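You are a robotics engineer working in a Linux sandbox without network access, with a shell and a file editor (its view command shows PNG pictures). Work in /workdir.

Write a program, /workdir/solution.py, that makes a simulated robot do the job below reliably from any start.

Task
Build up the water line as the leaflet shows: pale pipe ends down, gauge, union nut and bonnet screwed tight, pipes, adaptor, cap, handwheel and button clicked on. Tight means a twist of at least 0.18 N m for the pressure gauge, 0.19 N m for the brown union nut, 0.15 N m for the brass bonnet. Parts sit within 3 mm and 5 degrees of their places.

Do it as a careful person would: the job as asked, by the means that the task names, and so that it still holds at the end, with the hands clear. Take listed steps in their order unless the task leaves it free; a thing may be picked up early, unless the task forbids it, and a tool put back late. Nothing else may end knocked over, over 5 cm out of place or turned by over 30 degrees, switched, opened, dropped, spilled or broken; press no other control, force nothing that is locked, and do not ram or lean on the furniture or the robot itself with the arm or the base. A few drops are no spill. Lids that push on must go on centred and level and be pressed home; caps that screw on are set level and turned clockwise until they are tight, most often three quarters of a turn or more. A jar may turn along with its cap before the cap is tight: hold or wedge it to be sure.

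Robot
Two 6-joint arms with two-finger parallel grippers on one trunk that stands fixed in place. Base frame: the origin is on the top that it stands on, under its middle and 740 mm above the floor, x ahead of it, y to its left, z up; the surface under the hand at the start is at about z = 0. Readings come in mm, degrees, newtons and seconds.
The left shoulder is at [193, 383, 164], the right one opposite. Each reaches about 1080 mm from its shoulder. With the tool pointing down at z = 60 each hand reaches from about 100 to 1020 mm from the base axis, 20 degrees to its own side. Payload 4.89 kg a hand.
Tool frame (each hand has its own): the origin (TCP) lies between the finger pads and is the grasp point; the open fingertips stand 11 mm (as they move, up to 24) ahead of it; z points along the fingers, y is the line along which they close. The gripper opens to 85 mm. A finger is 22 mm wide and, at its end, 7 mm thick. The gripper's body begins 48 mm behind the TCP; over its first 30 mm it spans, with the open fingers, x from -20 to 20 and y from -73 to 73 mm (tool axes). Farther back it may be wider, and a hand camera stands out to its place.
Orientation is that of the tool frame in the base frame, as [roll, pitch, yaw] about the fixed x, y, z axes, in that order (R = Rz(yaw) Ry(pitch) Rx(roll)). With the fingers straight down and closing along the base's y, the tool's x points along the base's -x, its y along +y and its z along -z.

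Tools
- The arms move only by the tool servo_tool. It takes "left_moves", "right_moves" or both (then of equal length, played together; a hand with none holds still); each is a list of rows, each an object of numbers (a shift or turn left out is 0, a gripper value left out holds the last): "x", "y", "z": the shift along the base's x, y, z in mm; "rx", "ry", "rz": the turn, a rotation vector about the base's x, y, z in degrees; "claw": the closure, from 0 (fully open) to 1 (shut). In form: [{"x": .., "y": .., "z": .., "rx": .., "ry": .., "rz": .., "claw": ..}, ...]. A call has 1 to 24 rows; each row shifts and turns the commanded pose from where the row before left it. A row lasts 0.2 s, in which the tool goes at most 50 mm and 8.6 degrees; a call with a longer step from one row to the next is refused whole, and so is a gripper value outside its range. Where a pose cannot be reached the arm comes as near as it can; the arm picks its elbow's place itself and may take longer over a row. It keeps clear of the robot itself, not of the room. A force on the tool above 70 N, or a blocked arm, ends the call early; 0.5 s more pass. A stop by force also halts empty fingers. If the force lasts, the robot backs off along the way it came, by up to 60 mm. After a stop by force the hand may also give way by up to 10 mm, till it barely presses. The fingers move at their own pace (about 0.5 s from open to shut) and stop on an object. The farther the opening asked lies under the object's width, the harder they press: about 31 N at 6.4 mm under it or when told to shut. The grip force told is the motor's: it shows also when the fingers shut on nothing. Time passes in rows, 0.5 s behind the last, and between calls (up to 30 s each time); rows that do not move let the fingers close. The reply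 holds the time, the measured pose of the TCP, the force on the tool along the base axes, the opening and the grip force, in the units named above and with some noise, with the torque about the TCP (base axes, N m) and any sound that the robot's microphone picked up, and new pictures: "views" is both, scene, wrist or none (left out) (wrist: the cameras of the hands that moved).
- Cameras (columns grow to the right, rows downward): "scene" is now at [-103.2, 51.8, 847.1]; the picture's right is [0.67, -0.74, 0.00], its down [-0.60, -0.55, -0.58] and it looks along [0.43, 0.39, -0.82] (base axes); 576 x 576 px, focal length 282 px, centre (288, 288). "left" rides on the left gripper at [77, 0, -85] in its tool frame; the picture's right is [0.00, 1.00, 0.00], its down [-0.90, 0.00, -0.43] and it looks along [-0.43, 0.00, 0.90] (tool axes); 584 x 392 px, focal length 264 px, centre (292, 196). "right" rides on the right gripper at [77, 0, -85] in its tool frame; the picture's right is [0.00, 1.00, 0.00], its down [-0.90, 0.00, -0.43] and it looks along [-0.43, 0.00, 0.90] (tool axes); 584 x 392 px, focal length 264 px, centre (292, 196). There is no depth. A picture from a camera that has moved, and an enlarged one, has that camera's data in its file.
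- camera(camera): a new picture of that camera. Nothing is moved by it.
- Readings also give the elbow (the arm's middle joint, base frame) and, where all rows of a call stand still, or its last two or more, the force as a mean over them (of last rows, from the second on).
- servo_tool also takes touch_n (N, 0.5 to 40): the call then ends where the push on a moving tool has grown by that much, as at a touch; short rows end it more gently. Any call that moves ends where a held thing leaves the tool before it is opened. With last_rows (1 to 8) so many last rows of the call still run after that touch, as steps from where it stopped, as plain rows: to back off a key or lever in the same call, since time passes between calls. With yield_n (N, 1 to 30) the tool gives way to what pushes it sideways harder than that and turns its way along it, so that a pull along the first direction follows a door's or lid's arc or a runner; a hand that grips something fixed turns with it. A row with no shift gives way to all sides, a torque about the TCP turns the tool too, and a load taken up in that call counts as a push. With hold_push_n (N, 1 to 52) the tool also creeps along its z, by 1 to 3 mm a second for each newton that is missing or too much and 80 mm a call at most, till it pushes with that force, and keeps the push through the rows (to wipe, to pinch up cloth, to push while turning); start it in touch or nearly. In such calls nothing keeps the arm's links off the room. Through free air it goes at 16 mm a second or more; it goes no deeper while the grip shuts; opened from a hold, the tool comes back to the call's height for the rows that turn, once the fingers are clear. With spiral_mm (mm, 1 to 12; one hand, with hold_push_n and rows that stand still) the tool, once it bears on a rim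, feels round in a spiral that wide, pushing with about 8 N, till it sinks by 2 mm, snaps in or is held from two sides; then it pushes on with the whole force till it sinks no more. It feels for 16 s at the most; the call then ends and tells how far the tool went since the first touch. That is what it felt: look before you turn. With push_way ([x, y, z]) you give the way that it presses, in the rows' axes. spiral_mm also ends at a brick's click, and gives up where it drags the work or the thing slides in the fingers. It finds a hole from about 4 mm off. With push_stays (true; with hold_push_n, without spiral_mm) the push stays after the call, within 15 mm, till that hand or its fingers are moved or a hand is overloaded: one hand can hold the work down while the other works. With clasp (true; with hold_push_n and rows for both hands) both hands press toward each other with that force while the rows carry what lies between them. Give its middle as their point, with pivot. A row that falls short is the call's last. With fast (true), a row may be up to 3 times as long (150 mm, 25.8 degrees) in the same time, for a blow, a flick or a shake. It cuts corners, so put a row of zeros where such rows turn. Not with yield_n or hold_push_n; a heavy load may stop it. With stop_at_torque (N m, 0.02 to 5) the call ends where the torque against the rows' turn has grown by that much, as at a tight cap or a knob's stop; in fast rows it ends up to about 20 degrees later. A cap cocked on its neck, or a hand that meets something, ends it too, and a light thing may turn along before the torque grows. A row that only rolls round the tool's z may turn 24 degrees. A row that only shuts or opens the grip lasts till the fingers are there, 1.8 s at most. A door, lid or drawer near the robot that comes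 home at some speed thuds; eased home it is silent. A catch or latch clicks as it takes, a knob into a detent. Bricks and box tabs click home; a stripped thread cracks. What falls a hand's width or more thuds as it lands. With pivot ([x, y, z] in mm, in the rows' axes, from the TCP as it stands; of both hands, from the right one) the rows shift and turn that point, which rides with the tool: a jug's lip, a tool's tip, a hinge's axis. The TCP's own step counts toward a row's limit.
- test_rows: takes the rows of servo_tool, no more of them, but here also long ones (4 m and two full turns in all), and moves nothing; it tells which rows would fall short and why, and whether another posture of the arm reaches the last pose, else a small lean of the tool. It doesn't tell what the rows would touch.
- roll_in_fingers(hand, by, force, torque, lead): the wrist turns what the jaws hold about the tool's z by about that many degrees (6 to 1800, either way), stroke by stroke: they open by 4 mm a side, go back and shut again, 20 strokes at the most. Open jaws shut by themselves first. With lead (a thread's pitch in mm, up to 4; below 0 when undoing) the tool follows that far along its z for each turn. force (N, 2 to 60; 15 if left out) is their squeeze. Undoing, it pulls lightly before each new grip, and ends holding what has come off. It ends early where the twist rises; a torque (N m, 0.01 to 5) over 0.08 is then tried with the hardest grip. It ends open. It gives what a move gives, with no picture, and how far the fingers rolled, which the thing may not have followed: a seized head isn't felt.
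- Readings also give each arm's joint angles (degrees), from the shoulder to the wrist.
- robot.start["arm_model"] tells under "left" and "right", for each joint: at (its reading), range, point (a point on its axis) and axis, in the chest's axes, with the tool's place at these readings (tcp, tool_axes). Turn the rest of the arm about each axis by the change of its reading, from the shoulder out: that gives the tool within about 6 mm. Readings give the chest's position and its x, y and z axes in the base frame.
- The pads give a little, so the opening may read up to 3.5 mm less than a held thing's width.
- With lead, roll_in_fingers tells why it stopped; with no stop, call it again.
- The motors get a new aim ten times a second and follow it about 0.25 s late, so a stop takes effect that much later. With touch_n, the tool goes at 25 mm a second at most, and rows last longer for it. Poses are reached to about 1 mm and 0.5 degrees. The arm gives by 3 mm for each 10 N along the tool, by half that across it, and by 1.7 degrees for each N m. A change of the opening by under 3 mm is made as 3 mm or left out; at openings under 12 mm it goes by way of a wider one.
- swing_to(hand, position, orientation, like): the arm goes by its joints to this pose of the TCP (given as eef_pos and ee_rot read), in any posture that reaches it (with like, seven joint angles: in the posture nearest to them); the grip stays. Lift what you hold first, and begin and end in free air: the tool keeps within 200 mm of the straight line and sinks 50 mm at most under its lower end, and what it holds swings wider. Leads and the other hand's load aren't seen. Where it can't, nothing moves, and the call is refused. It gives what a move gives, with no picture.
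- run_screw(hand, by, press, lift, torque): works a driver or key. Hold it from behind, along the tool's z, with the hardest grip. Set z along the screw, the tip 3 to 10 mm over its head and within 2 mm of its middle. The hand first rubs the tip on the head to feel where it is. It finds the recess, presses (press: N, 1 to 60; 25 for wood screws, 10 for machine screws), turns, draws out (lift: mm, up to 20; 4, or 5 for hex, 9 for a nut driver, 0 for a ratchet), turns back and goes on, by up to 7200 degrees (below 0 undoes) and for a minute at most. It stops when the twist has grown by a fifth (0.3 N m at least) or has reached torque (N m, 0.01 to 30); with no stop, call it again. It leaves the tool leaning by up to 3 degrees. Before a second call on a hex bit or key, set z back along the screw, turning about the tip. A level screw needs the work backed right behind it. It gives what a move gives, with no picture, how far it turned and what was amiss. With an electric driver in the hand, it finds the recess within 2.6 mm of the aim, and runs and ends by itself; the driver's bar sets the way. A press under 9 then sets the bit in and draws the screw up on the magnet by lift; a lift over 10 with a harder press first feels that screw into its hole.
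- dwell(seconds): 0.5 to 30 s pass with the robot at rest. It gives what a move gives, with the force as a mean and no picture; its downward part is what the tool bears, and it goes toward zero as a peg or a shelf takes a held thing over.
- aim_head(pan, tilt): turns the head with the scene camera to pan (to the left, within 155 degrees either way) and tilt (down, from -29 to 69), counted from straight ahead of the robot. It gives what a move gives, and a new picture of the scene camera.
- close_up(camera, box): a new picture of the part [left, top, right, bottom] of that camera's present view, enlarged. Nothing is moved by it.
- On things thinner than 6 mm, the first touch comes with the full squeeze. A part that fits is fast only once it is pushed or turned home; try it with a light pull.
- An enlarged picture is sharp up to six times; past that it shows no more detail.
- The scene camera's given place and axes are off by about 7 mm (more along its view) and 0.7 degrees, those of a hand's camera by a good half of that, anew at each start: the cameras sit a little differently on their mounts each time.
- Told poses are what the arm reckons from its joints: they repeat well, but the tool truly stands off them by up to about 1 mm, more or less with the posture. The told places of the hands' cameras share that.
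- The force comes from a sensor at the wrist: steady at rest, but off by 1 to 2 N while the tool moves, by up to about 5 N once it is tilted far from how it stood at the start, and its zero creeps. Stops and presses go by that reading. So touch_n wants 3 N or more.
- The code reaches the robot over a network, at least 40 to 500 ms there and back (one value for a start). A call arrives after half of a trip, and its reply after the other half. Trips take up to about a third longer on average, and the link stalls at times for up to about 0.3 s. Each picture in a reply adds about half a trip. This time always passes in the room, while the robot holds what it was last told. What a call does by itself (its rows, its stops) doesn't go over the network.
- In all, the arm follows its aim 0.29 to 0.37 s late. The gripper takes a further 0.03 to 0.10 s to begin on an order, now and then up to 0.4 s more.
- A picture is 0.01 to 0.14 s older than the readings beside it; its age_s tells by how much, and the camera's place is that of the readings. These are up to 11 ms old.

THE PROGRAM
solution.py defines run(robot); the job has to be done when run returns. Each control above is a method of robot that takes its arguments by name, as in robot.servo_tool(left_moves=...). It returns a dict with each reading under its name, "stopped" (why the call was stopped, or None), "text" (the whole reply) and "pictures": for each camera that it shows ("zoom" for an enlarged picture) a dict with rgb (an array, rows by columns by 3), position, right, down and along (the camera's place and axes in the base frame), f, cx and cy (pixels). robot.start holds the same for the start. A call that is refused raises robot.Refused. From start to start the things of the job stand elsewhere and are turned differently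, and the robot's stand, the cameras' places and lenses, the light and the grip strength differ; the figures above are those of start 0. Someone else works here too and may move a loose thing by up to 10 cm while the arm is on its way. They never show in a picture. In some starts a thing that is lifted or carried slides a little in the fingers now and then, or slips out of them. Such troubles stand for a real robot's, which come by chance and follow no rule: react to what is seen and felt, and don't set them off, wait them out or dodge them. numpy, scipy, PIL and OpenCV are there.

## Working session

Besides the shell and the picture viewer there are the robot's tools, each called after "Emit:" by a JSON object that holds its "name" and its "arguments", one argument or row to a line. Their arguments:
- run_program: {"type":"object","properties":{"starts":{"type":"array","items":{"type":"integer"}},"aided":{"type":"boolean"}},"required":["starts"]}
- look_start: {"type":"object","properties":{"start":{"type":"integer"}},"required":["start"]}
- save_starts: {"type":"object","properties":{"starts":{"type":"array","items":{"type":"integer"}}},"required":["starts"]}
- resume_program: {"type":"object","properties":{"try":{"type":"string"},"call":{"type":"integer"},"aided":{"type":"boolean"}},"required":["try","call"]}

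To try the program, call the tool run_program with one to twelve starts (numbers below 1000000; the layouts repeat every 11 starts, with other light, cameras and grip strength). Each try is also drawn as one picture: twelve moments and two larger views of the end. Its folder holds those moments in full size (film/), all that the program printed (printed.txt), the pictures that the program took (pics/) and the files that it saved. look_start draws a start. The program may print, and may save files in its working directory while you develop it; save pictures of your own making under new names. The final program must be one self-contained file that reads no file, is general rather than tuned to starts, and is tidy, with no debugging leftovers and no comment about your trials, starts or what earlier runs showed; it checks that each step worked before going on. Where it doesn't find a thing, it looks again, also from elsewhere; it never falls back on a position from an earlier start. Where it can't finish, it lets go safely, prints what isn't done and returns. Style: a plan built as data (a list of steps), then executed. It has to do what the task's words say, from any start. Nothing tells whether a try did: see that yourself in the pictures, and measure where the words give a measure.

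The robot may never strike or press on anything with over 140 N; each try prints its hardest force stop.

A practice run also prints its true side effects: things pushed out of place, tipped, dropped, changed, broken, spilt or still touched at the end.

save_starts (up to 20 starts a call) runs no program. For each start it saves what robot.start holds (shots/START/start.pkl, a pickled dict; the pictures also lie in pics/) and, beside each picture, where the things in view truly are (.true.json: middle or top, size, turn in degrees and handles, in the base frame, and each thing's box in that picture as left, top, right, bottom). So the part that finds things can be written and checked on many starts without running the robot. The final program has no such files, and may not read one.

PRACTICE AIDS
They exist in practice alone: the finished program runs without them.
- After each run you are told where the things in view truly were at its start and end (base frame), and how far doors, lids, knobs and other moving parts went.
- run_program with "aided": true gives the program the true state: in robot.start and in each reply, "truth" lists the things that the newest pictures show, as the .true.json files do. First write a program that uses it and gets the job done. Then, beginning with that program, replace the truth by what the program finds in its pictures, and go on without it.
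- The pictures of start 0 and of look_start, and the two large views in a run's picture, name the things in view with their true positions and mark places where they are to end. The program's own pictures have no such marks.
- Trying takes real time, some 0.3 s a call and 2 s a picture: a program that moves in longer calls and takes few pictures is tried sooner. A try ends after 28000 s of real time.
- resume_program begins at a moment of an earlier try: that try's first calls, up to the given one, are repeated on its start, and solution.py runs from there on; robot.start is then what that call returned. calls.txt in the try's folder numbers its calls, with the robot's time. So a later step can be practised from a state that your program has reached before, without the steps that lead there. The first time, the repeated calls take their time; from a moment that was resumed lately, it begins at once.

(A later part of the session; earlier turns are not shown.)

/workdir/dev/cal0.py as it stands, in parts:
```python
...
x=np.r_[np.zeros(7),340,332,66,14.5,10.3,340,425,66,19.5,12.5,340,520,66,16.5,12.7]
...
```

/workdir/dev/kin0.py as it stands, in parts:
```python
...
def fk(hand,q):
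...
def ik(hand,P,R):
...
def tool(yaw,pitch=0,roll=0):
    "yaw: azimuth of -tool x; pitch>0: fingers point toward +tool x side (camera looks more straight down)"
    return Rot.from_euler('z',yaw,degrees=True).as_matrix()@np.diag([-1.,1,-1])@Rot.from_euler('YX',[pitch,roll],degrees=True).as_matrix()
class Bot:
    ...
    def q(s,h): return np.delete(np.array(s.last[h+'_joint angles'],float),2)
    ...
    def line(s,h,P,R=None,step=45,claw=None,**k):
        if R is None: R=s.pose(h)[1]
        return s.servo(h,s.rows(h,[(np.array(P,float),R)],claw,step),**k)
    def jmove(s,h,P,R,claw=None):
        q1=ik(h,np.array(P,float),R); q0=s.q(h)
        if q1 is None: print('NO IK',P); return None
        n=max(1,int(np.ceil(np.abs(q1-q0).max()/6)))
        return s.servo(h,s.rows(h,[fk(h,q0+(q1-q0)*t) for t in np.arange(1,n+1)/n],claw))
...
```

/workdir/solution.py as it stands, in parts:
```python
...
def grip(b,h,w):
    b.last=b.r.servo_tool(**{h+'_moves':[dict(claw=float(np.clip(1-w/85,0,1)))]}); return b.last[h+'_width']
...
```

View /tmp/a.png

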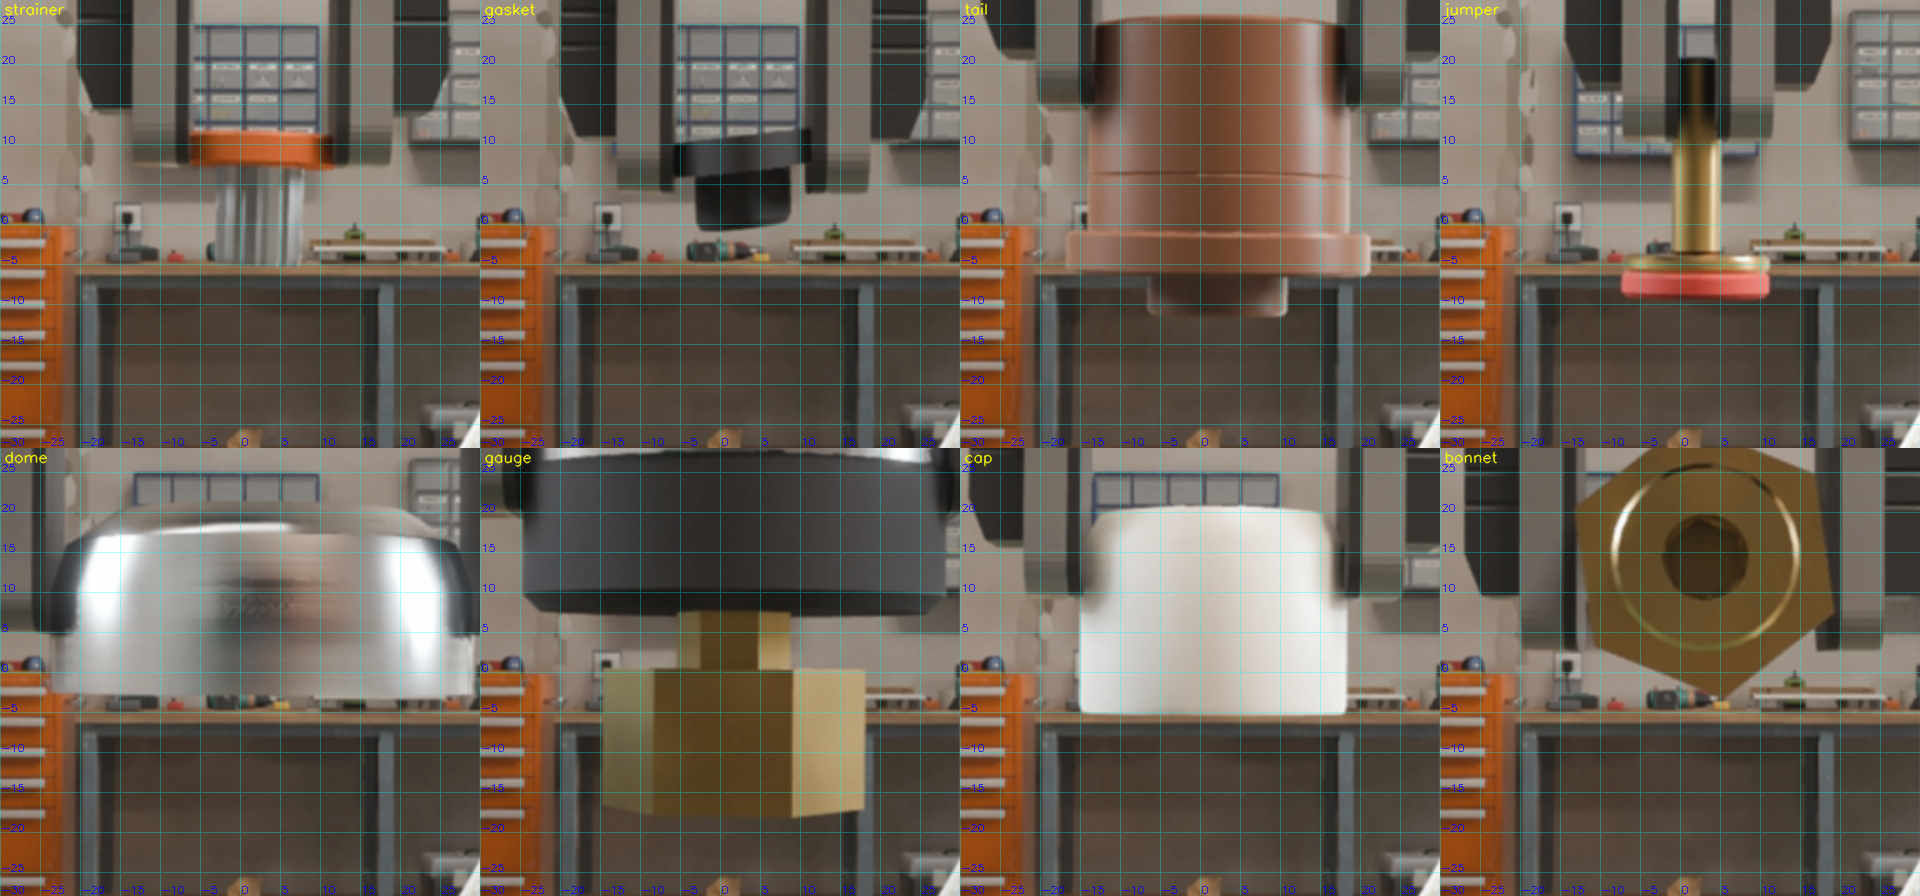

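View /tmp/b.png

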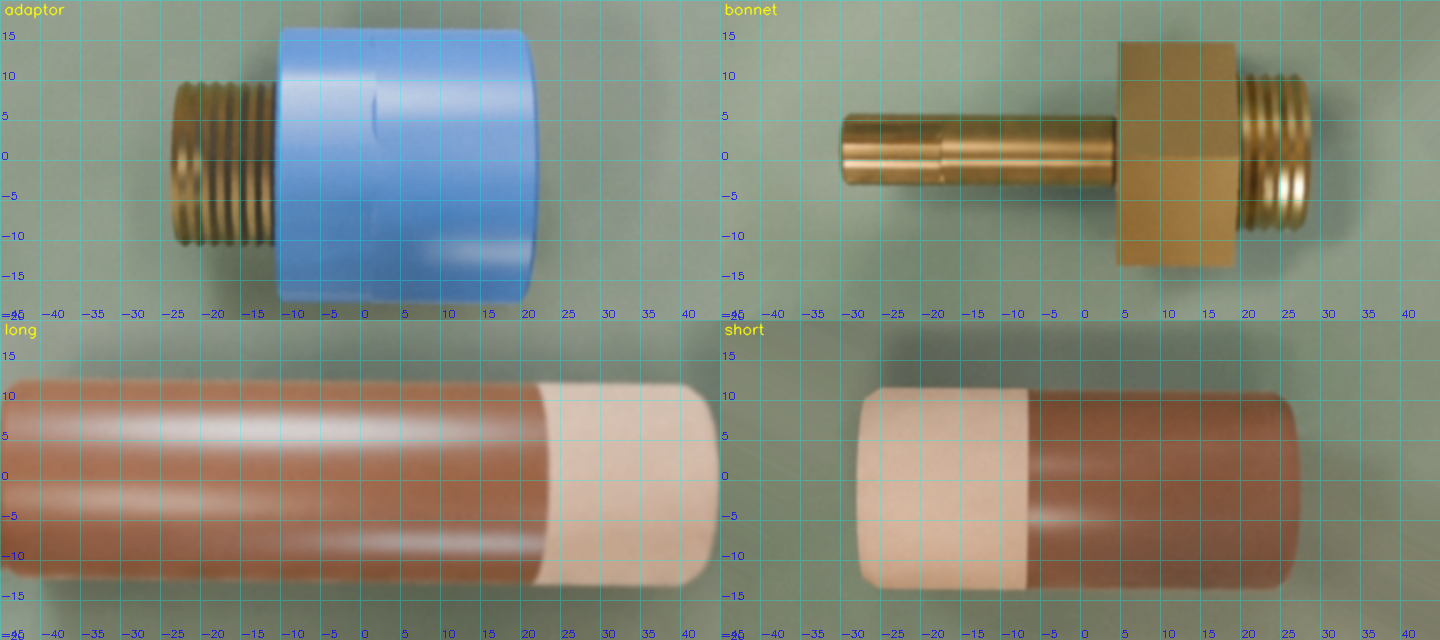

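```bash
cd /workdir
cat > dev/e4.py <<'E'
import re
def run(robot):
    b=Bot(robot); h='left'; rng=np.random.default_rng(int(robot.start['left_eef_pos'][0]*10)); out=[]
    b.line('right',[400,-420,350])
    for w,claw in ((85,0),(42,.5)):
        b.jmove(h,[430,420,260],tool(0),claw=claw); b.last=robot.dwell(seconds=.5)
        q0=b.q(h); n=0
        while n<450:
            a=rng.uniform(-110,110); r=rng.uniform(90,260); P=np.array([60+r*np.cos(np.radians(a)),420+r*np.sin(np.radians(a)),rng.choice([30,30,30,rng.uniform(30,400)])])
            R=tool(rng.uniform(-180,180),rng.choice([0,0,rng.uniform(-30,60)])); q=ik(h,P,R)
            if q is None or not 25<q[4]<155: continue
            ts=np.r_[np.linspace(0,.5,6)[1:],np.linspace(.5,1,20)[1:]]
            rows=b.rows(h,[fk(h,q0+(q-q0)*t) for t in ts],step=1e4,ang=1e3)
            try: t=robot.test_rows(left_moves=rows)['text']
            except robot.Refused as e: t='REF '+str(e)
            out.append((w,q0,q,ts,t)); n+=1
    for o in out[:12]: print(o[-1])
    pickle.dump(out,open('probe.pkl','wb'))
E
cat dev/kin0.py dev/e4.py > solution.py
```

```text
(no output)
```

Emit:
{"name": "run_program", "arguments": {
  "starts": [5],
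  "aided": true
}}

```text
start 5: the program ran to its end; ended at 186 s after 905 calls; force stops 0; side effects: none; picture: runs/007_start5/film.png
truly, at the start (base frame, mm): orange strainer washer middle [475.0, 490.0, 8.0], turned 168.0 degrees; black union gasket middle [403.0, 503.0, 6.0], turned -70.0 degrees; brown union tail middle [344.0, 634.0, 18.0], turned -17.0 degrees; brass jumper middle [407.0, 274.0, 15.0], turned 95.0 degrees; chrome cover dome middle [219.0, 141.0, 12.0], turned -123.0 degrees; long brown pipe middle [298.0, 744.0, 13.0], turned 79.0 degrees; blue adaptor middle [465.0, 640.0, 17.0], turned 85.0 degrees; brass bonnet middle [518.0, 125.0, 13.0], turned 47.0 degrees; brown union nut middle [263.0, 529.0, 12.0], turned 106.0 degrees; pressure gauge middle [152.0, 650.0, 23.0], turned -35.0 degrees; short brown pipe middle [467.0, 354.0, 13.0], turned -153.0 degrees; red handwheel middle [271.0, 381.0, 11.0], turned -10.0 degrees; white test cap middle [232.0, 636.0, 13.0], turned -93.0 degrees; blue index button middle [293.0, 160.0, 7.0], turned -154.0 degrees; red cement tile middle [440.0, -5.0, 8.0], turned -85.0 degrees; blue cement tile middle [355.0, -5.0, 8.0], turned 94.0 degrees
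truly, at the end (base frame, mm): orange strainer washer middle [475.0, 490.0, 8.0], turned 168.0 degrees; black union gasket middle [403.0, 503.0, 6.0], turned -70.0 degrees; brown union tail middle [344.0, 634.0, 18.0], turned -17.0 degrees; brass jumper middle [407.0, 274.0, 15.0], turned 95.0 degrees; chrome cover dome middle [219.0, 141.0, 12.0], turned -123.0 degrees; long brown pipe middle [298.0, 744.0, 13.0], turned 79.0 degrees; blue adaptor middle [465.0, 640.0, 17.0], turned 85.0 degrees; brass bonnet middle [518.0, 125.0, 13.0], turned 47.0 degrees; brown union nut middle [263.0, 529.0, 12.0], turned 106.0 degrees; pressure gauge middle [152.0, 650.0, 23.0], turned -35.0 degrees; short brown pipe middle [467.0, 354.0, 13.0], turned -153.0 degrees; red handwheel middle [271.0, 381.0, 11.0], turned -10.0 degrees; white test cap middle [232.0, 636.0, 13.0], turned -93.0 degrees; blue index button middle [293.0, 160.0, 7.0], turned -154.0 degrees; leaflet middle [617.0, 435.0, 133.0], turned -91.0 degrees; leaflet middle [614.0, -280.0, 133.0], turned -90.0 degrees
left hand would fall short: row 22, 23, 24 (row 22: the arm would meet the robot's body; short by 5.0 mm and 1.0 degrees; no clear posture reaches the last pose from here; it does with the tool turned by [9.0, 12.0, 0.0] degrees about the base axes)
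every row is in reach
every row is in reach
every row is in reach
left hand would fall short: row 21, 22, 23, 24 (row 21: the arm would meet the robot's body; short by 7.0 mm and 1.0 degrees; no clear posture reaches the last pose from here; it does with the tool turned by [-13.0, 8.0, 0.0] degrees about the base axes)
left hand would fall short: row 22, 23, 24 (row 22: the arm would meet the robot's body; short by 7.0 mm and 1.0 degrees; no clear posture reaches the last pose from here; it does with the tool turned by [-3.0, 15.0, 0.0] degrees about the base axes)
left hand would fall short: row 20, 21, 22, 23, 24 (row 20: the arm would meet the robot's body; short by 4.0 mm and 1.0 degrees; no clear posture reaches the last pose from here; it does with the tool turned by [8.0, 13.0, 0.0] degrees about the base axes)
every row is in reach
every row is in reach
left hand would fall short: row 21, 22, 23, 24 (row 21: the arm would meet the robot's body; short by 5.0 mm and 1.0 degrees; no clear posture reaches the last pose from here; it does with the tool turned by [-5.0, -14.0, 0.0] degrees about the base axes)
every row is in reach
every row is in reach
```

```bash
cd /workdir; cat > dev/fitself.py <<'E'
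import sys,re,collections; sys.path.insert(0,'dev')
from kin0 import *
from scipy.optimize import minimize,least_squares
D=pickle.load(open('runs/007_start5/probe.pkl','rb'))
print(collections.Counter(re.sub(r'[-\d.]+','',t.split(';')[0].split('(')[-1]) for *_,t in D))
B=[];F=[];I=[]
for w,q0,q,ts,t in D:
    m=re.search(r'row (\d+): the arm would meet.*?short by ([\d.]+)',t)
    if m:
        k=int(m.group(1))-1; qa=q0+(q-q0)*ts[k-1]; qb=q0+(q-q0)*ts[k]; L=np.linalg.norm(fk('right',qa)[0]-fk('right',qb)[0])
        B.append(np.r_[qb+(qa-qb)*min(1.5,float(m.group(2))/L),w,k])
    elif t.startswith('every'): F.append(np.r_[q,w,0])
B=np.array(B);F=np.array(F);print(len(B),len(F))
def frames(Q):
    q0,q1,q3,q4,q5,q6=np.radians(Q[:,:6]).T[...,None]
    h=np.c_[np.cos(q0),np.sin(q0),0*q0];n=np.c_[-h[:,1],h[:,0],0*q0]
    S=np.array([0,0,164.])+0*h
    E=S+425*(h*np.sin(q1)+Z*np.cos(q1)); W=E+392*(h*np.sin(q1+q3)+Z*np.cos(q1+q3))
    p=q1+q3-q4; e=h*np.cos(p)-Z*np.sin(p); d=-(Z*np.cos(p)+h*np.sin(p))
    tz=n*np.cos(q5)+d*np.sin(q5); tx=-e*np.cos(q6)-np.cross(tz,e)*np.sin(q6)
    return dict(h=h,n=n,S=S,E=E,W=W,e=e,tx=tx,tz=tz,ty=np.cross(tz,tx),P=W+134*n+100*e+242*tz)
def seg(X,A,Bb):
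    d=(Bb-A)[:,None]; t=np.clip(((X-A[:,None])*d).sum(2)/(d*d).sum(2),0,1); return np.linalg.norm(X-A[:,None]-t[...,None]*d,axis=2).min(1)
def table(Q,x):
    f=frames(Q); T=lambda pts:np.stack([f['P']+a*f['tx']+b*f['ty']+c*f['tz'] for a,b,c in pts],1); w=Q[:,6:7]/2
    mov={'wrist':T([(0,0,z) for z in np.linspace(x[0],-150,6)]),'body':T([(0,0,z) for z in np.linspace(-150,x[1],4)]),'cam':T([(x[2],y,x[3]) for y in(-x[4],0,x[4])]),'box':T([(x[5],0,x[6])]),
      'fing':np.stack([f['P']+s*(w+x[7])*f['ty']+z*f['tz'] for s in(-1,1) for z in(5,-15)],1),
      'knuck':np.stack([f['P']+s*(w*x[15]+x[8])*f['ty']+x[9]*f['tz'] for s in(-1,1)],1),
      'w2':np.stack([f['W']+134*f['n']+k*f['e'] for k in(x[10],30,80)],1),'w1':np.stack([f['W']+k*f['n'] for k in(0,60)],1)}
    st={'base':(f['S']*0,f['S']),'sh':(f['S'],f['S']+x[11]*f['n']),'up':(f['S']+x[12]*f['n'],f['E']+x[12]*f['n']),'fore':(f['E']+7*f['n'],f['W']+7*f['n'])}
    names=[];o=[]
    for i,(a,X) in enumerate(mov.items()):
        for j,(b,(A,Bb)) in enumerate(st.items()):
            if b=='fore' and a in('w2','w1'): continue
            names.append(a+'-'+b); o.append(seg(X,A,Bb)-x[16+i]-x[24+j])
    return names,np.array(o).T
x0=np.array([-270,-85,77,-95,5,-45,-125,8,35,-55,-20,150,138,0,0,.5, 45,42,30,25,15,20,45,45, 85,85,70,55.])
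def res(x):
    return np.r_[table(B,x)[1].min(1),np.minimum(0,table(F,x)[1].min(1)),(x-x0)*.1]
r=least_squares(res,x0,loss='soft_l1',f_scale=2); x=r.x; print(np.round(x,1))
n,t=table(B,x); 
for k in np.unique(t.argmin(1)):
    v=t.min(1)[t.argmin(1)==k]; print(n[k],len(v),np.round(np.percentile(v,[0,10,50,90,100]),1))
print(np.round(np.percentile(table(F,x)[1].min(1),[0,1,5,50]),1))
E
python3 dev/fitself.py
```

```text
Counter({"row : the arm would meet the robot's body": 482, 'every row is in reach': 418})
482 418
[-268.5  -85.    84.3  -96.2   -0.   -43.6 -124.7    1.1   35.6  -48.6
    9.1  146.4  137.7   -0.     0.     0.4   73.1   42.    11.5   24.1
   15.3   24.    69.9   45.    95.    84.8   79.8   72.8]
wrist-sh 3 [-1.5 -0.9  1.3  2.5  2.7]
wrist-fore 34 [-17.9 -10.1  13.9  15.7  15.7]
cam-sh 53 [-21.1  -8.3   0.5   4.8   6.7]
fing-base 7 [-7.1 -4.2  0.   5.2  5.5]
fing-sh 44 [-8.5 -5.1 -0.1  5.9  7. ]
fing-up 1 [-7.5 -7.5 -7.5 -7.5 -7.5]
knuck-sh 36 [-10.2  -3.6   0.1   2.3  11. ]
w2-up 304 [-5.5 -0.9  0.1  1.   5.6]
[-21.8 -16.1  -1.9  13.3]
```

```bash
cd /workdir; cat > dev/fitself2.py <<'E'
exec(open('dev/fitself.py').read().split('def table')[0])
P0=dict(ga=-120,gb=-20,gr=45,wa=-290,wb=-150,wr=45,cx=80,cy=0,cz=-95,cr=30,ky=35,kw=.4,kz=-50,kr=20,fy=5,fz=5,fr=12,bx=-45,bz=-125,br=20,w2a=-20,w2b=100,w2r=55,base=90,bh=164,shn=146,shr=85,upn=138,upr=85,upa=0,fr_=60,fn=7,fend=0)
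K=list(P0)
def table(Q,x):
    p=dict(zip(K,x)); f=frames(Q); T=lambda pts:np.stack([f['P']+a*f['tx']+b*f['ty']+c*f['tz'] for a,b,c in pts],1); w=Q[:,6:7]/2
    mov={'wrist':(T([(0,0,z) for z in np.linspace(p['wa'],p['wb'],6)]),p['wr']),'body':(T([(0,0,z) for z in np.linspace(p['ga'],p['gb'],6)]),p['gr']),'cam':(T([(p['cx'],y,p['cz']) for y in(-p['cy'],p['cy'])]),p['cr']),'box':(T([(p['bx'],0,p['bz'])]),p['br']),
      'fing':(np.stack([f['P']+s*(w+p['fy'])*f['ty']+z*f['tz'] for s in(-1,1) for z in(p['fz'],)],1),p['fr']),
      'knuck':(np.stack([f['P']+s*(w*p['kw']+p['ky'])*f['ty']+p['kz']*f['tz'] for s in(-1,1)],1),p['kr']),
      'w2':(np.stack([f['W']+134*f['n']+k*f['e'] for k in np.linspace(p['w2a'],p['w2b'],4)],1),p['w2r'])}
    u=(f['E']-f['S'])/425; v=(f['W']-f['E'])/392
    st={'base':(f['S']*0,f['S']*p['bh']/164,p['base']),'sh':(f['S'],f['S']+p['shn']*f['n'],p['shr']),'up':(f['S']+p['upn']*f['n']+p['upa']*u,f['E']+p['upn']*f['n'],p['upr']),'fore':(f['E']+p['fn']*f['n'],f['W']+p['fn']*f['n']+p['fend']*v,p['fr_'])}
    names=[];o=[]
    for a,(X,r1) in mov.items():
        for b,(A,Bb,r2) in st.items():
            if b=='fore' and a in('w2','wrist'): continue
            names.append(a+'-'+b); o.append(seg(X,A,Bb)-r1-r2)
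    return names,np.array(o).T
x0=np.array(list(P0.values()),float); sc=np.array([.02 if k=='kw' else 1 for k in K])
def res(x): return np.r_[table(B,x)[1].min(1),np.minimum(0,table(F,x)[1].min(1)),(x-x0)/sc*.03]
rng=np.random.default_rng(0); best=None
for i in range(14):
    r=least_squares(res,(x0 if best is None or i%2 else best.x)+rng.normal(size=len(K))*sc*(12 if i else 0),loss='soft_l1',f_scale=2,x_scale=sc,max_nfev=60)
    if best is None or r.cost<best.cost: best=r
    print(round(r.cost),end=' ')
x=best.x; print({k:round(float(v),1) for k,v in zip(K,x)})
n,t=table(B,x); 
for k in np.unique(t.argmin(1)):
    v=t.min(1)[t.argmin(1)==k]; print(n[k],len(v),np.round(np.percentile(v,[0,10,50,90,100]),1))
print(np.round(np.percentile(table(F,x)[1].min(1),[0,1,5,50]),1))
i=np.argsort(-t.min(1))[:12]; print(np.c_[B[i],t.min(1)[i]].round(0))
E
python3 dev/fitself2.py
```

```text
Counter({"row : the arm would meet the robot's body": 482, 'every row is in reach': 418})
482 418
7 9 1501 7 7 7 7 22 7 2737 9 11 7 18 {'ga': -166.1, 'gb': -28.5, 'gr': 38.6, 'wa': -290.8, 'wb': -155.0, 'wr': 49.0, 'cx': 78.4, 'cy': -0.7, 'cz': -99.9, 'cr': 14.9, 'ky': 36.0, 'kw': 0.4, 'kz': -52.2, 'kr': 23.2, 'fy': 1.7, 'fz': -4.0, 'fr': 17.4, 'bx': -38.4, 'bz': -121.7, 'br': 23.9, 'w2a': -2.3, 'w2b': 103.6, 'w2r': 59.0, 'base': 84.2, 'bh': 160.9, 'shn': 145.7, 'shr': 66.2, 'upn': 137.3, 'upr': 73.7, 'upa': 8.5, 'fr_': 87.0, 'fn': 134.0, 'fend': 0.0}
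body-up 1 [-0. -0. -0. -0. -0.]
body-fore 479 [0. 0. 0. 0. 0.]
cam-sh 1 [-0. -0. -0. -0. -0.]
w2-up 1 [-0. -0. -0. -0. -0.]
[0. 0. 0. 0.]
[[ -17.  -48.  135.   71.   76.   14.   85.    9.    0.]
 [ -22.  -28.  152.   94.   73.   14.   85.   14.    0.]
 [  31.  -28.  159.  120.   70.   55.   85.   22.    0.]
 [-151.  -32.  159.  110.   72.   42.   85.   22.    0.]
 [ -93.  -24.  149.   93.   76.    5.   85.   12.    0.]
 [ -65.   -9.  151.   97.   76.    9.   42.   20.    0.]
 [ -45.  -30.  159.  116.   75. -127.   42.   23.    0.]
 [-106.  -38.  128.   54.   91.   -4.   42.   18.    0.]
 [  -9.  -29.  158.  106.   77.   27.   85.   23.    0.]
 [   4.  -55.  134.   71.   85. -124.   42.   16.    0.]
 [ -23.  -52.  135.   73.   85.  -95.   42.    7.    0.]
 [ -25.  -52.  144.   81.   83.    8.   85.    7.    0.]]
```

```bash
cd /workdir; sed -i "s/f\['E'\]+p\['fn'\]\*f\['n'\],f\['W'\]+p\['fn'\]\*f\['n'\]+p\['fend'\]\*v/f['E']+7*f['n'],f['W']+7*f['n']/; s/np.minimum(0,table(F,x)\[1\].min(1)),(x-x0)\/sc\*.03/np.minimum(0,table(F,x)[1].min(1)),(x-x0)\/sc*.05/" dev/fitself2.py; python3 dev/fitself2.py
```

```text
Counter({"row : the arm would meet the robot's body": 482, 'every row is in reach': 418})
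482 418
24 2597 1287 1538 24 24 24 30 24 3036 24 1439 25 24 {'ga': -120.8, 'gb': -23.3, 'gr': 29.5, 'wa': -289.2, 'wb': -149.6, 'wr': 44.9, 'cx': 74.2, 'cy': -0.1, 'cz': -91.3, 'cr': 5.7, 'ky': 35.1, 'kw': 0.4, 'kz': -55.6, 'kr': 20.5, 'fy': 6.2, 'fz': 4.7, 'fr': 10.9, 'bx': -0.0, 'bz': -242.1, 'br': 90.4, 'w2a': -12.3, 'w2b': 100.2, 'w2r': 47.0, 'base': 89.5, 'bh': 162.4, 'shn': 145.7, 'shr': 74.8, 'upn': 136.6, 'upr': 75.7, 'upa': 1.0, 'fr_': 71.2, 'fn': 5.9, 'fend': -1.6}
body-base 1 [-0. -0. -0. -0. -0.]
body-sh 1 [-0. -0. -0. -0. -0.]
cam-sh 1 [-0. -0. -0. -0. -0.]
box-fore 478 [-5.4  0.   0.   0.   0.1]
w2-up 1 [-0. -0. -0. -0. -0.]
[-0. -0. -0.  0.]
[[ -72.   13.  160.  165.  141.  -77.   42.   22.    0.]
 [  85.    2.  159.  145.  136.  -68.   85.   23.    0.]
 [ -90.  -10.  159.  134.  128.  -61.   85.   20.    0.]
 [  -9.   -7.  159.  143.  128.  -69.   42.   20.    0.]
 [  32.   -5.  154.  117.  128.  -42.   85.   21.    0.]
 [  80.  -11.  156.  115.  127.  -40.   42.   18.    0.]
 [  23.  -11.  159.  135.  126.  -65.   85.   20.    0.]
 [  50.    2.  160.  168.  125.  -95.   42.   21.    0.]
 [ -41.   -6.  159.  154.  123.  -89.   85.   23.    0.]
 [ -31.   -2.  149.  107.  122.  -29.   85.   19.    0.]
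 [  23.  -52.  158.  135.  122. -126.   85.   21.    0.]
 [  96.   -8.  149.  104.  121.  -33.   85.   22.    0.]]
```

```bash
cd /workdir; sed -i "s/if b=='fore' and a in('w2','wrist'): continue/if a=='box' or b=='fore' and a in('w2','wrist','body'): continue/" dev/fitself2.py; python3 dev/fitself2.py
```

```text
Counter({"row : the arm would meet the robot's body": 482, 'every row is in reach': 418})
482 418
1296 2597 53 2573 50 1624 121 42 38 3117 37 1439 37 36 {'ga': -122.6, 'gb': -25.4, 'gr': 15.5, 'wa': -287.3, 'wb': -176.0, 'wr': 58.1, 'cx': 61.7, 'cy': -0.8, 'cz': -128.4, 'cr': 12.1, 'ky': -0.0, 'kw': 0.0, 'kz': -242.1, 'kr': 104.1, 'fy': 3.8, 'fz': 0.6, 'fr': 1.8, 'bx': -46.5, 'bz': -124.7, 'br': 21.6, 'w2a': 0.5, 'w2b': 100.8, 'w2r': 33.5, 'base': 100.1, 'bh': 164.5, 'shn': 141.0, 'shr': 89.2, 'upn': 133.0, 'upr': 61.9, 'upa': 1.7, 'fr_': 57.5, 'fn': 3.3, 'fend': -5.6}
body-sh 1 [-0. -0. -0. -0. -0.]
knuck-fore 481 [-5.4 -0.  -0.   0.   0.1]
[-0.1 -0.  -0.  -0. ]
[[ -72.   13.  160.  165.  141.  -77.   42.   22.    0.]
 [  85.    2.  159.  145.  136.  -68.   85.   23.    0.]
 [ -67.    9.  160.  165.  137.  -79.   42.   21.    0.]
 [  32.   -5.  154.  117.  128.  -42.   85.   21.    0.]
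 [ -90.  -10.  159.  134.  128.  -61.   85.   20.    0.]
 [  80.  -11.  156.  115.  127.  -40.   42.   18.    0.]
 [  23.  -11.  159.  135.  126.  -65.   85.   20.    0.]
 [  -9.   -7.  159.  143.  128.  -69.   42.   20.    0.]
 [ -31.   -2.  149.  107.  122.  -29.   85.   19.    0.]
 [ -41.   -6.  159.  154.  123.  -89.   85.   23.    0.]
 [  96.   -8.  149.  104.  121.  -33.   85.   22.    0.]
 [  23.  -52.  158.  135.  122. -126.   85.   21.    0.]]
```

```bash
cd /workdir; sed -i "s/r=least_squares(res,(x0 if best is None or i%2 else best.x)+rng.normal(size=len(K))\*sc\*(12 if i else 0),/r=least_squares(res,np.clip((x0 if best is None or i%2 else best.x)+rng.normal(size=len(K))*sc*(10 if i else 0),x0-39*sc,x0+39*sc),bounds=(x0-40*sc,x0+40*sc),/; s/range(14)/range(24)/" dev/fitself2.py; python3 dev/fitself2.py
```

```text
Counter({"row : the arm would meet the robot's body": 482, 'every row is in reach': 418})
482 418
2988 2849 2629 2610 2628 2621 2614 3021 2610 3103 2611 2610 3037 2611 2850 3046 2605 3028 2594 3025 2595 2610 2594 2594 {'ga': -120.0, 'gb': -42.1, 'gr': 43.5, 'wa': -290.0, 'wb': -120.3, 'wr': 70.9, 'cx': 91.0, 'cy': -5.3, 'cz': -124.6, 'cr': 14.1, 'ky': 30.9, 'kw': 0.3, 'kz': -75.8, 'kr': 44.6, 'fy': -0.7, 'fz': -23.7, 'fr': 34.6, 'bx': -45.0, 'bz': -125.0, 'br': 20.0, 'w2a': 12.0, 'w2b': 100.0, 'w2r': 48.4, 'base': 95.6, 'bh': 154.5, 'shn': 144.1, 'shr': 61.7, 'upn': 133.3, 'upr': 103.6, 'upa': 40.0, 'fr_': 38.0, 'fn': 7.0, 'fend': 0.0}
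wrist-up 4 [-0.5 -0.5 -0.   1.5  2. ]
body-up 9 [-6.9 -6.5  0.1 44.2 91.3]
cam-up 55 [-5.1 -2.3  0.4  2.2  6.8]
cam-fore 2 [37.3 40.5 53.1 65.8 69. ]
fing-base 13 [-5.6 -4.2  0.7 11.8 14.4]
fing-up 51 [-22.8  -5.9   0.4  49.3  76.4]
knuck-up 38 [-7.5 -2.9 -0.  11.3 32.3]
knuck-fore 1 [81.7 81.7 81.7 81.7 81.7]
w2-up 309 [-5.1 -1.   0.1  1.   4. ]
[-13.7  -5.4  -1.3  29.5]
[[ -53.  -54.  128.   81.   90.   -1.   85.   18.   91.]
 [ -65.  -55.  120.   67.  117.   78.   42.   21.   82.]
 [ -67.  -56.  116.   61.   90.  -40.   85.   16.   76.]
 [  81.   -2.  109.   56.  105.  -12.   42.   20.   69.]
 [ -68.  -54.  123.   69.   90.   33.   42.   21.   67.]
 [ -68.  -54.  128.   75.   98.   57.   42.   15.   62.]
 [ -63.  -58.  128.   76.   97. -113.   42.   19.   60.]
 [ -48.  -52.  128.   76.   90. -108.   42.    8.   55.]
 [ -66.  -55.  130.   75.   90.   31.   42.   10.   49.]
 [ -61.  -56.  127.   71.   90.   36.   42.   12.   48.]
 [ -71.  -54.  130.   76.   90.  -54.   42.   15.   44.]
 [  76.   10.  129.  101.  118.  -27.   85.   17.   37.]]
```

```bash
cd /workdir; python3 - <<'E'
s=open('dev/fitself2.py').read()
s=s.replace("fend=0)","fend=0,tx=-30,ty=0,tr=100,th=450,er=60,ea=-20,tx2=-30,ty2=0,tz0=0)")
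s=s.replace("    names=[];o=[]\n","    names=[];o=[]\n    st['trunk']=(f['S']*0+[p['tx']-60,420+p['ty'],p['tz0']],f['S']*0+[p['tx2']-60,420+p['ty2'],p['th']],p['tr']); mov['elbow']=(np.stack([f['E']+k*f['n'] for k in (p['ea'],60,138)],1),p['er'])\n")
s=s.replace("if a=='box' or","if a=='box' or a=='elbow' and b!='trunk' or")
s=s.replace("sc=np.array([.02 if k=='kw' else 1","sc=np.array([.02 if k=='kw' else 6 if k in('th','tx2','ty2','tz0') else 3 if k in('tx','tr') else 1")
open('dev/fitself2.py','w').write(s)
E
python3 dev/fitself2.py
```

```text
Counter({"row : the arm would meet the robot's body": 482, 'every row is in reach': 418})
482 418
737 740 713 736 1041 1109 706 1109 707 1075 872 674 706 759 666 1160 666 741 663 1113 660 1043 663 1121 {'ga': -120.0, 'gb': -26.3, 'gr': 27.5, 'wa': -282.1, 'wb': -151.5, 'wr': 46.7, 'cx': 83.8, 'cy': 3.7, 'cz': -102.0, 'cr': 23.2, 'ky': 33.0, 'kw': 0.4, 'kz': -52.7, 'kr': 36.6, 'fy': 1.7, 'fz': 1.9, 'fr': 25.1, 'bx': -42.6, 'bz': -125.0, 'br': 20.6, 'w2a': 13.4, 'w2b': 94.5, 'w2r': 74.8, 'base': 89.1, 'bh': 155.1, 'shn': 144.5, 'shr': 58.3, 'upn': 135.9, 'upr': 78.5, 'upa': 0.8, 'fr_': 39.0, 'fn': 6.5, 'fend': 0.3, 'tx': -63.6, 'ty': 6.6, 'tr': 20.3, 'th': 396.8, 'er': 20.0, 'ea': -6.1, 'tx2': -86.9, 'ty2': -67.4, 'tz0': -84.6}
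cam-base 1 [-6.2 -6.2 -6.2 -6.2 -6.2]
cam-sh 1 [-1. -1. -1. -1. -1.]
cam-up 58 [-4.5 -2.3  0.6  2.   3.1]
fing-base 12 [-8.4 -4.2  1.1  5.1  9.8]
fing-up 45 [-13.3  -4.6  -0.3   4.9   7.1]
knuck-up 32 [-7.8 -3.8  0.3  3.   7.7]
w2-up 310 [-5.  -1.   0.1  1.   6.9]
w2-trunk 2 [-0.1  0.1  0.5  1.   1.1]
elbow-trunk 21 [-8.9 -6.3 -0.   3.4 11.7]
[-11.1  -2.7  -0.6  28.1]
[[ -52.  -53.  140.   87.   90.   44.   42.    4.   12.]
 [ -89.   -3.  148.  101.  113.  -21.   42.   20.   10.]
 [ -53.  -54.  128.   81.   90.   -1.   85.   18.    8.]
 [  45.  -37.  156.  107.   99.  123.   42.   19.    8.]
 [-128.  -64.  133.   69.   90.   30.   42.   19.    7.]
 [ -41.  -37.  157.  106.   86. -156.   42.   21.    7.]
 [  25.  -39.  156.  101.   93.  147.   42.   19.    7.]
 [-144.  -63.  136.   73.   90.   18.   42.   21.    6.]
 [ -36.  -43.  138.   75.   90.   -9.   42.    6.    6.]
 [ -89.  -56.  133.   70.   89. -123.   42.   11.    5.]
 [  96.   -8.  149.  104.  121.  -33.   85.   22.    5.]
 [ -31.  -61.  135.   74.   90.  117.   42.   19.    5.]]
```

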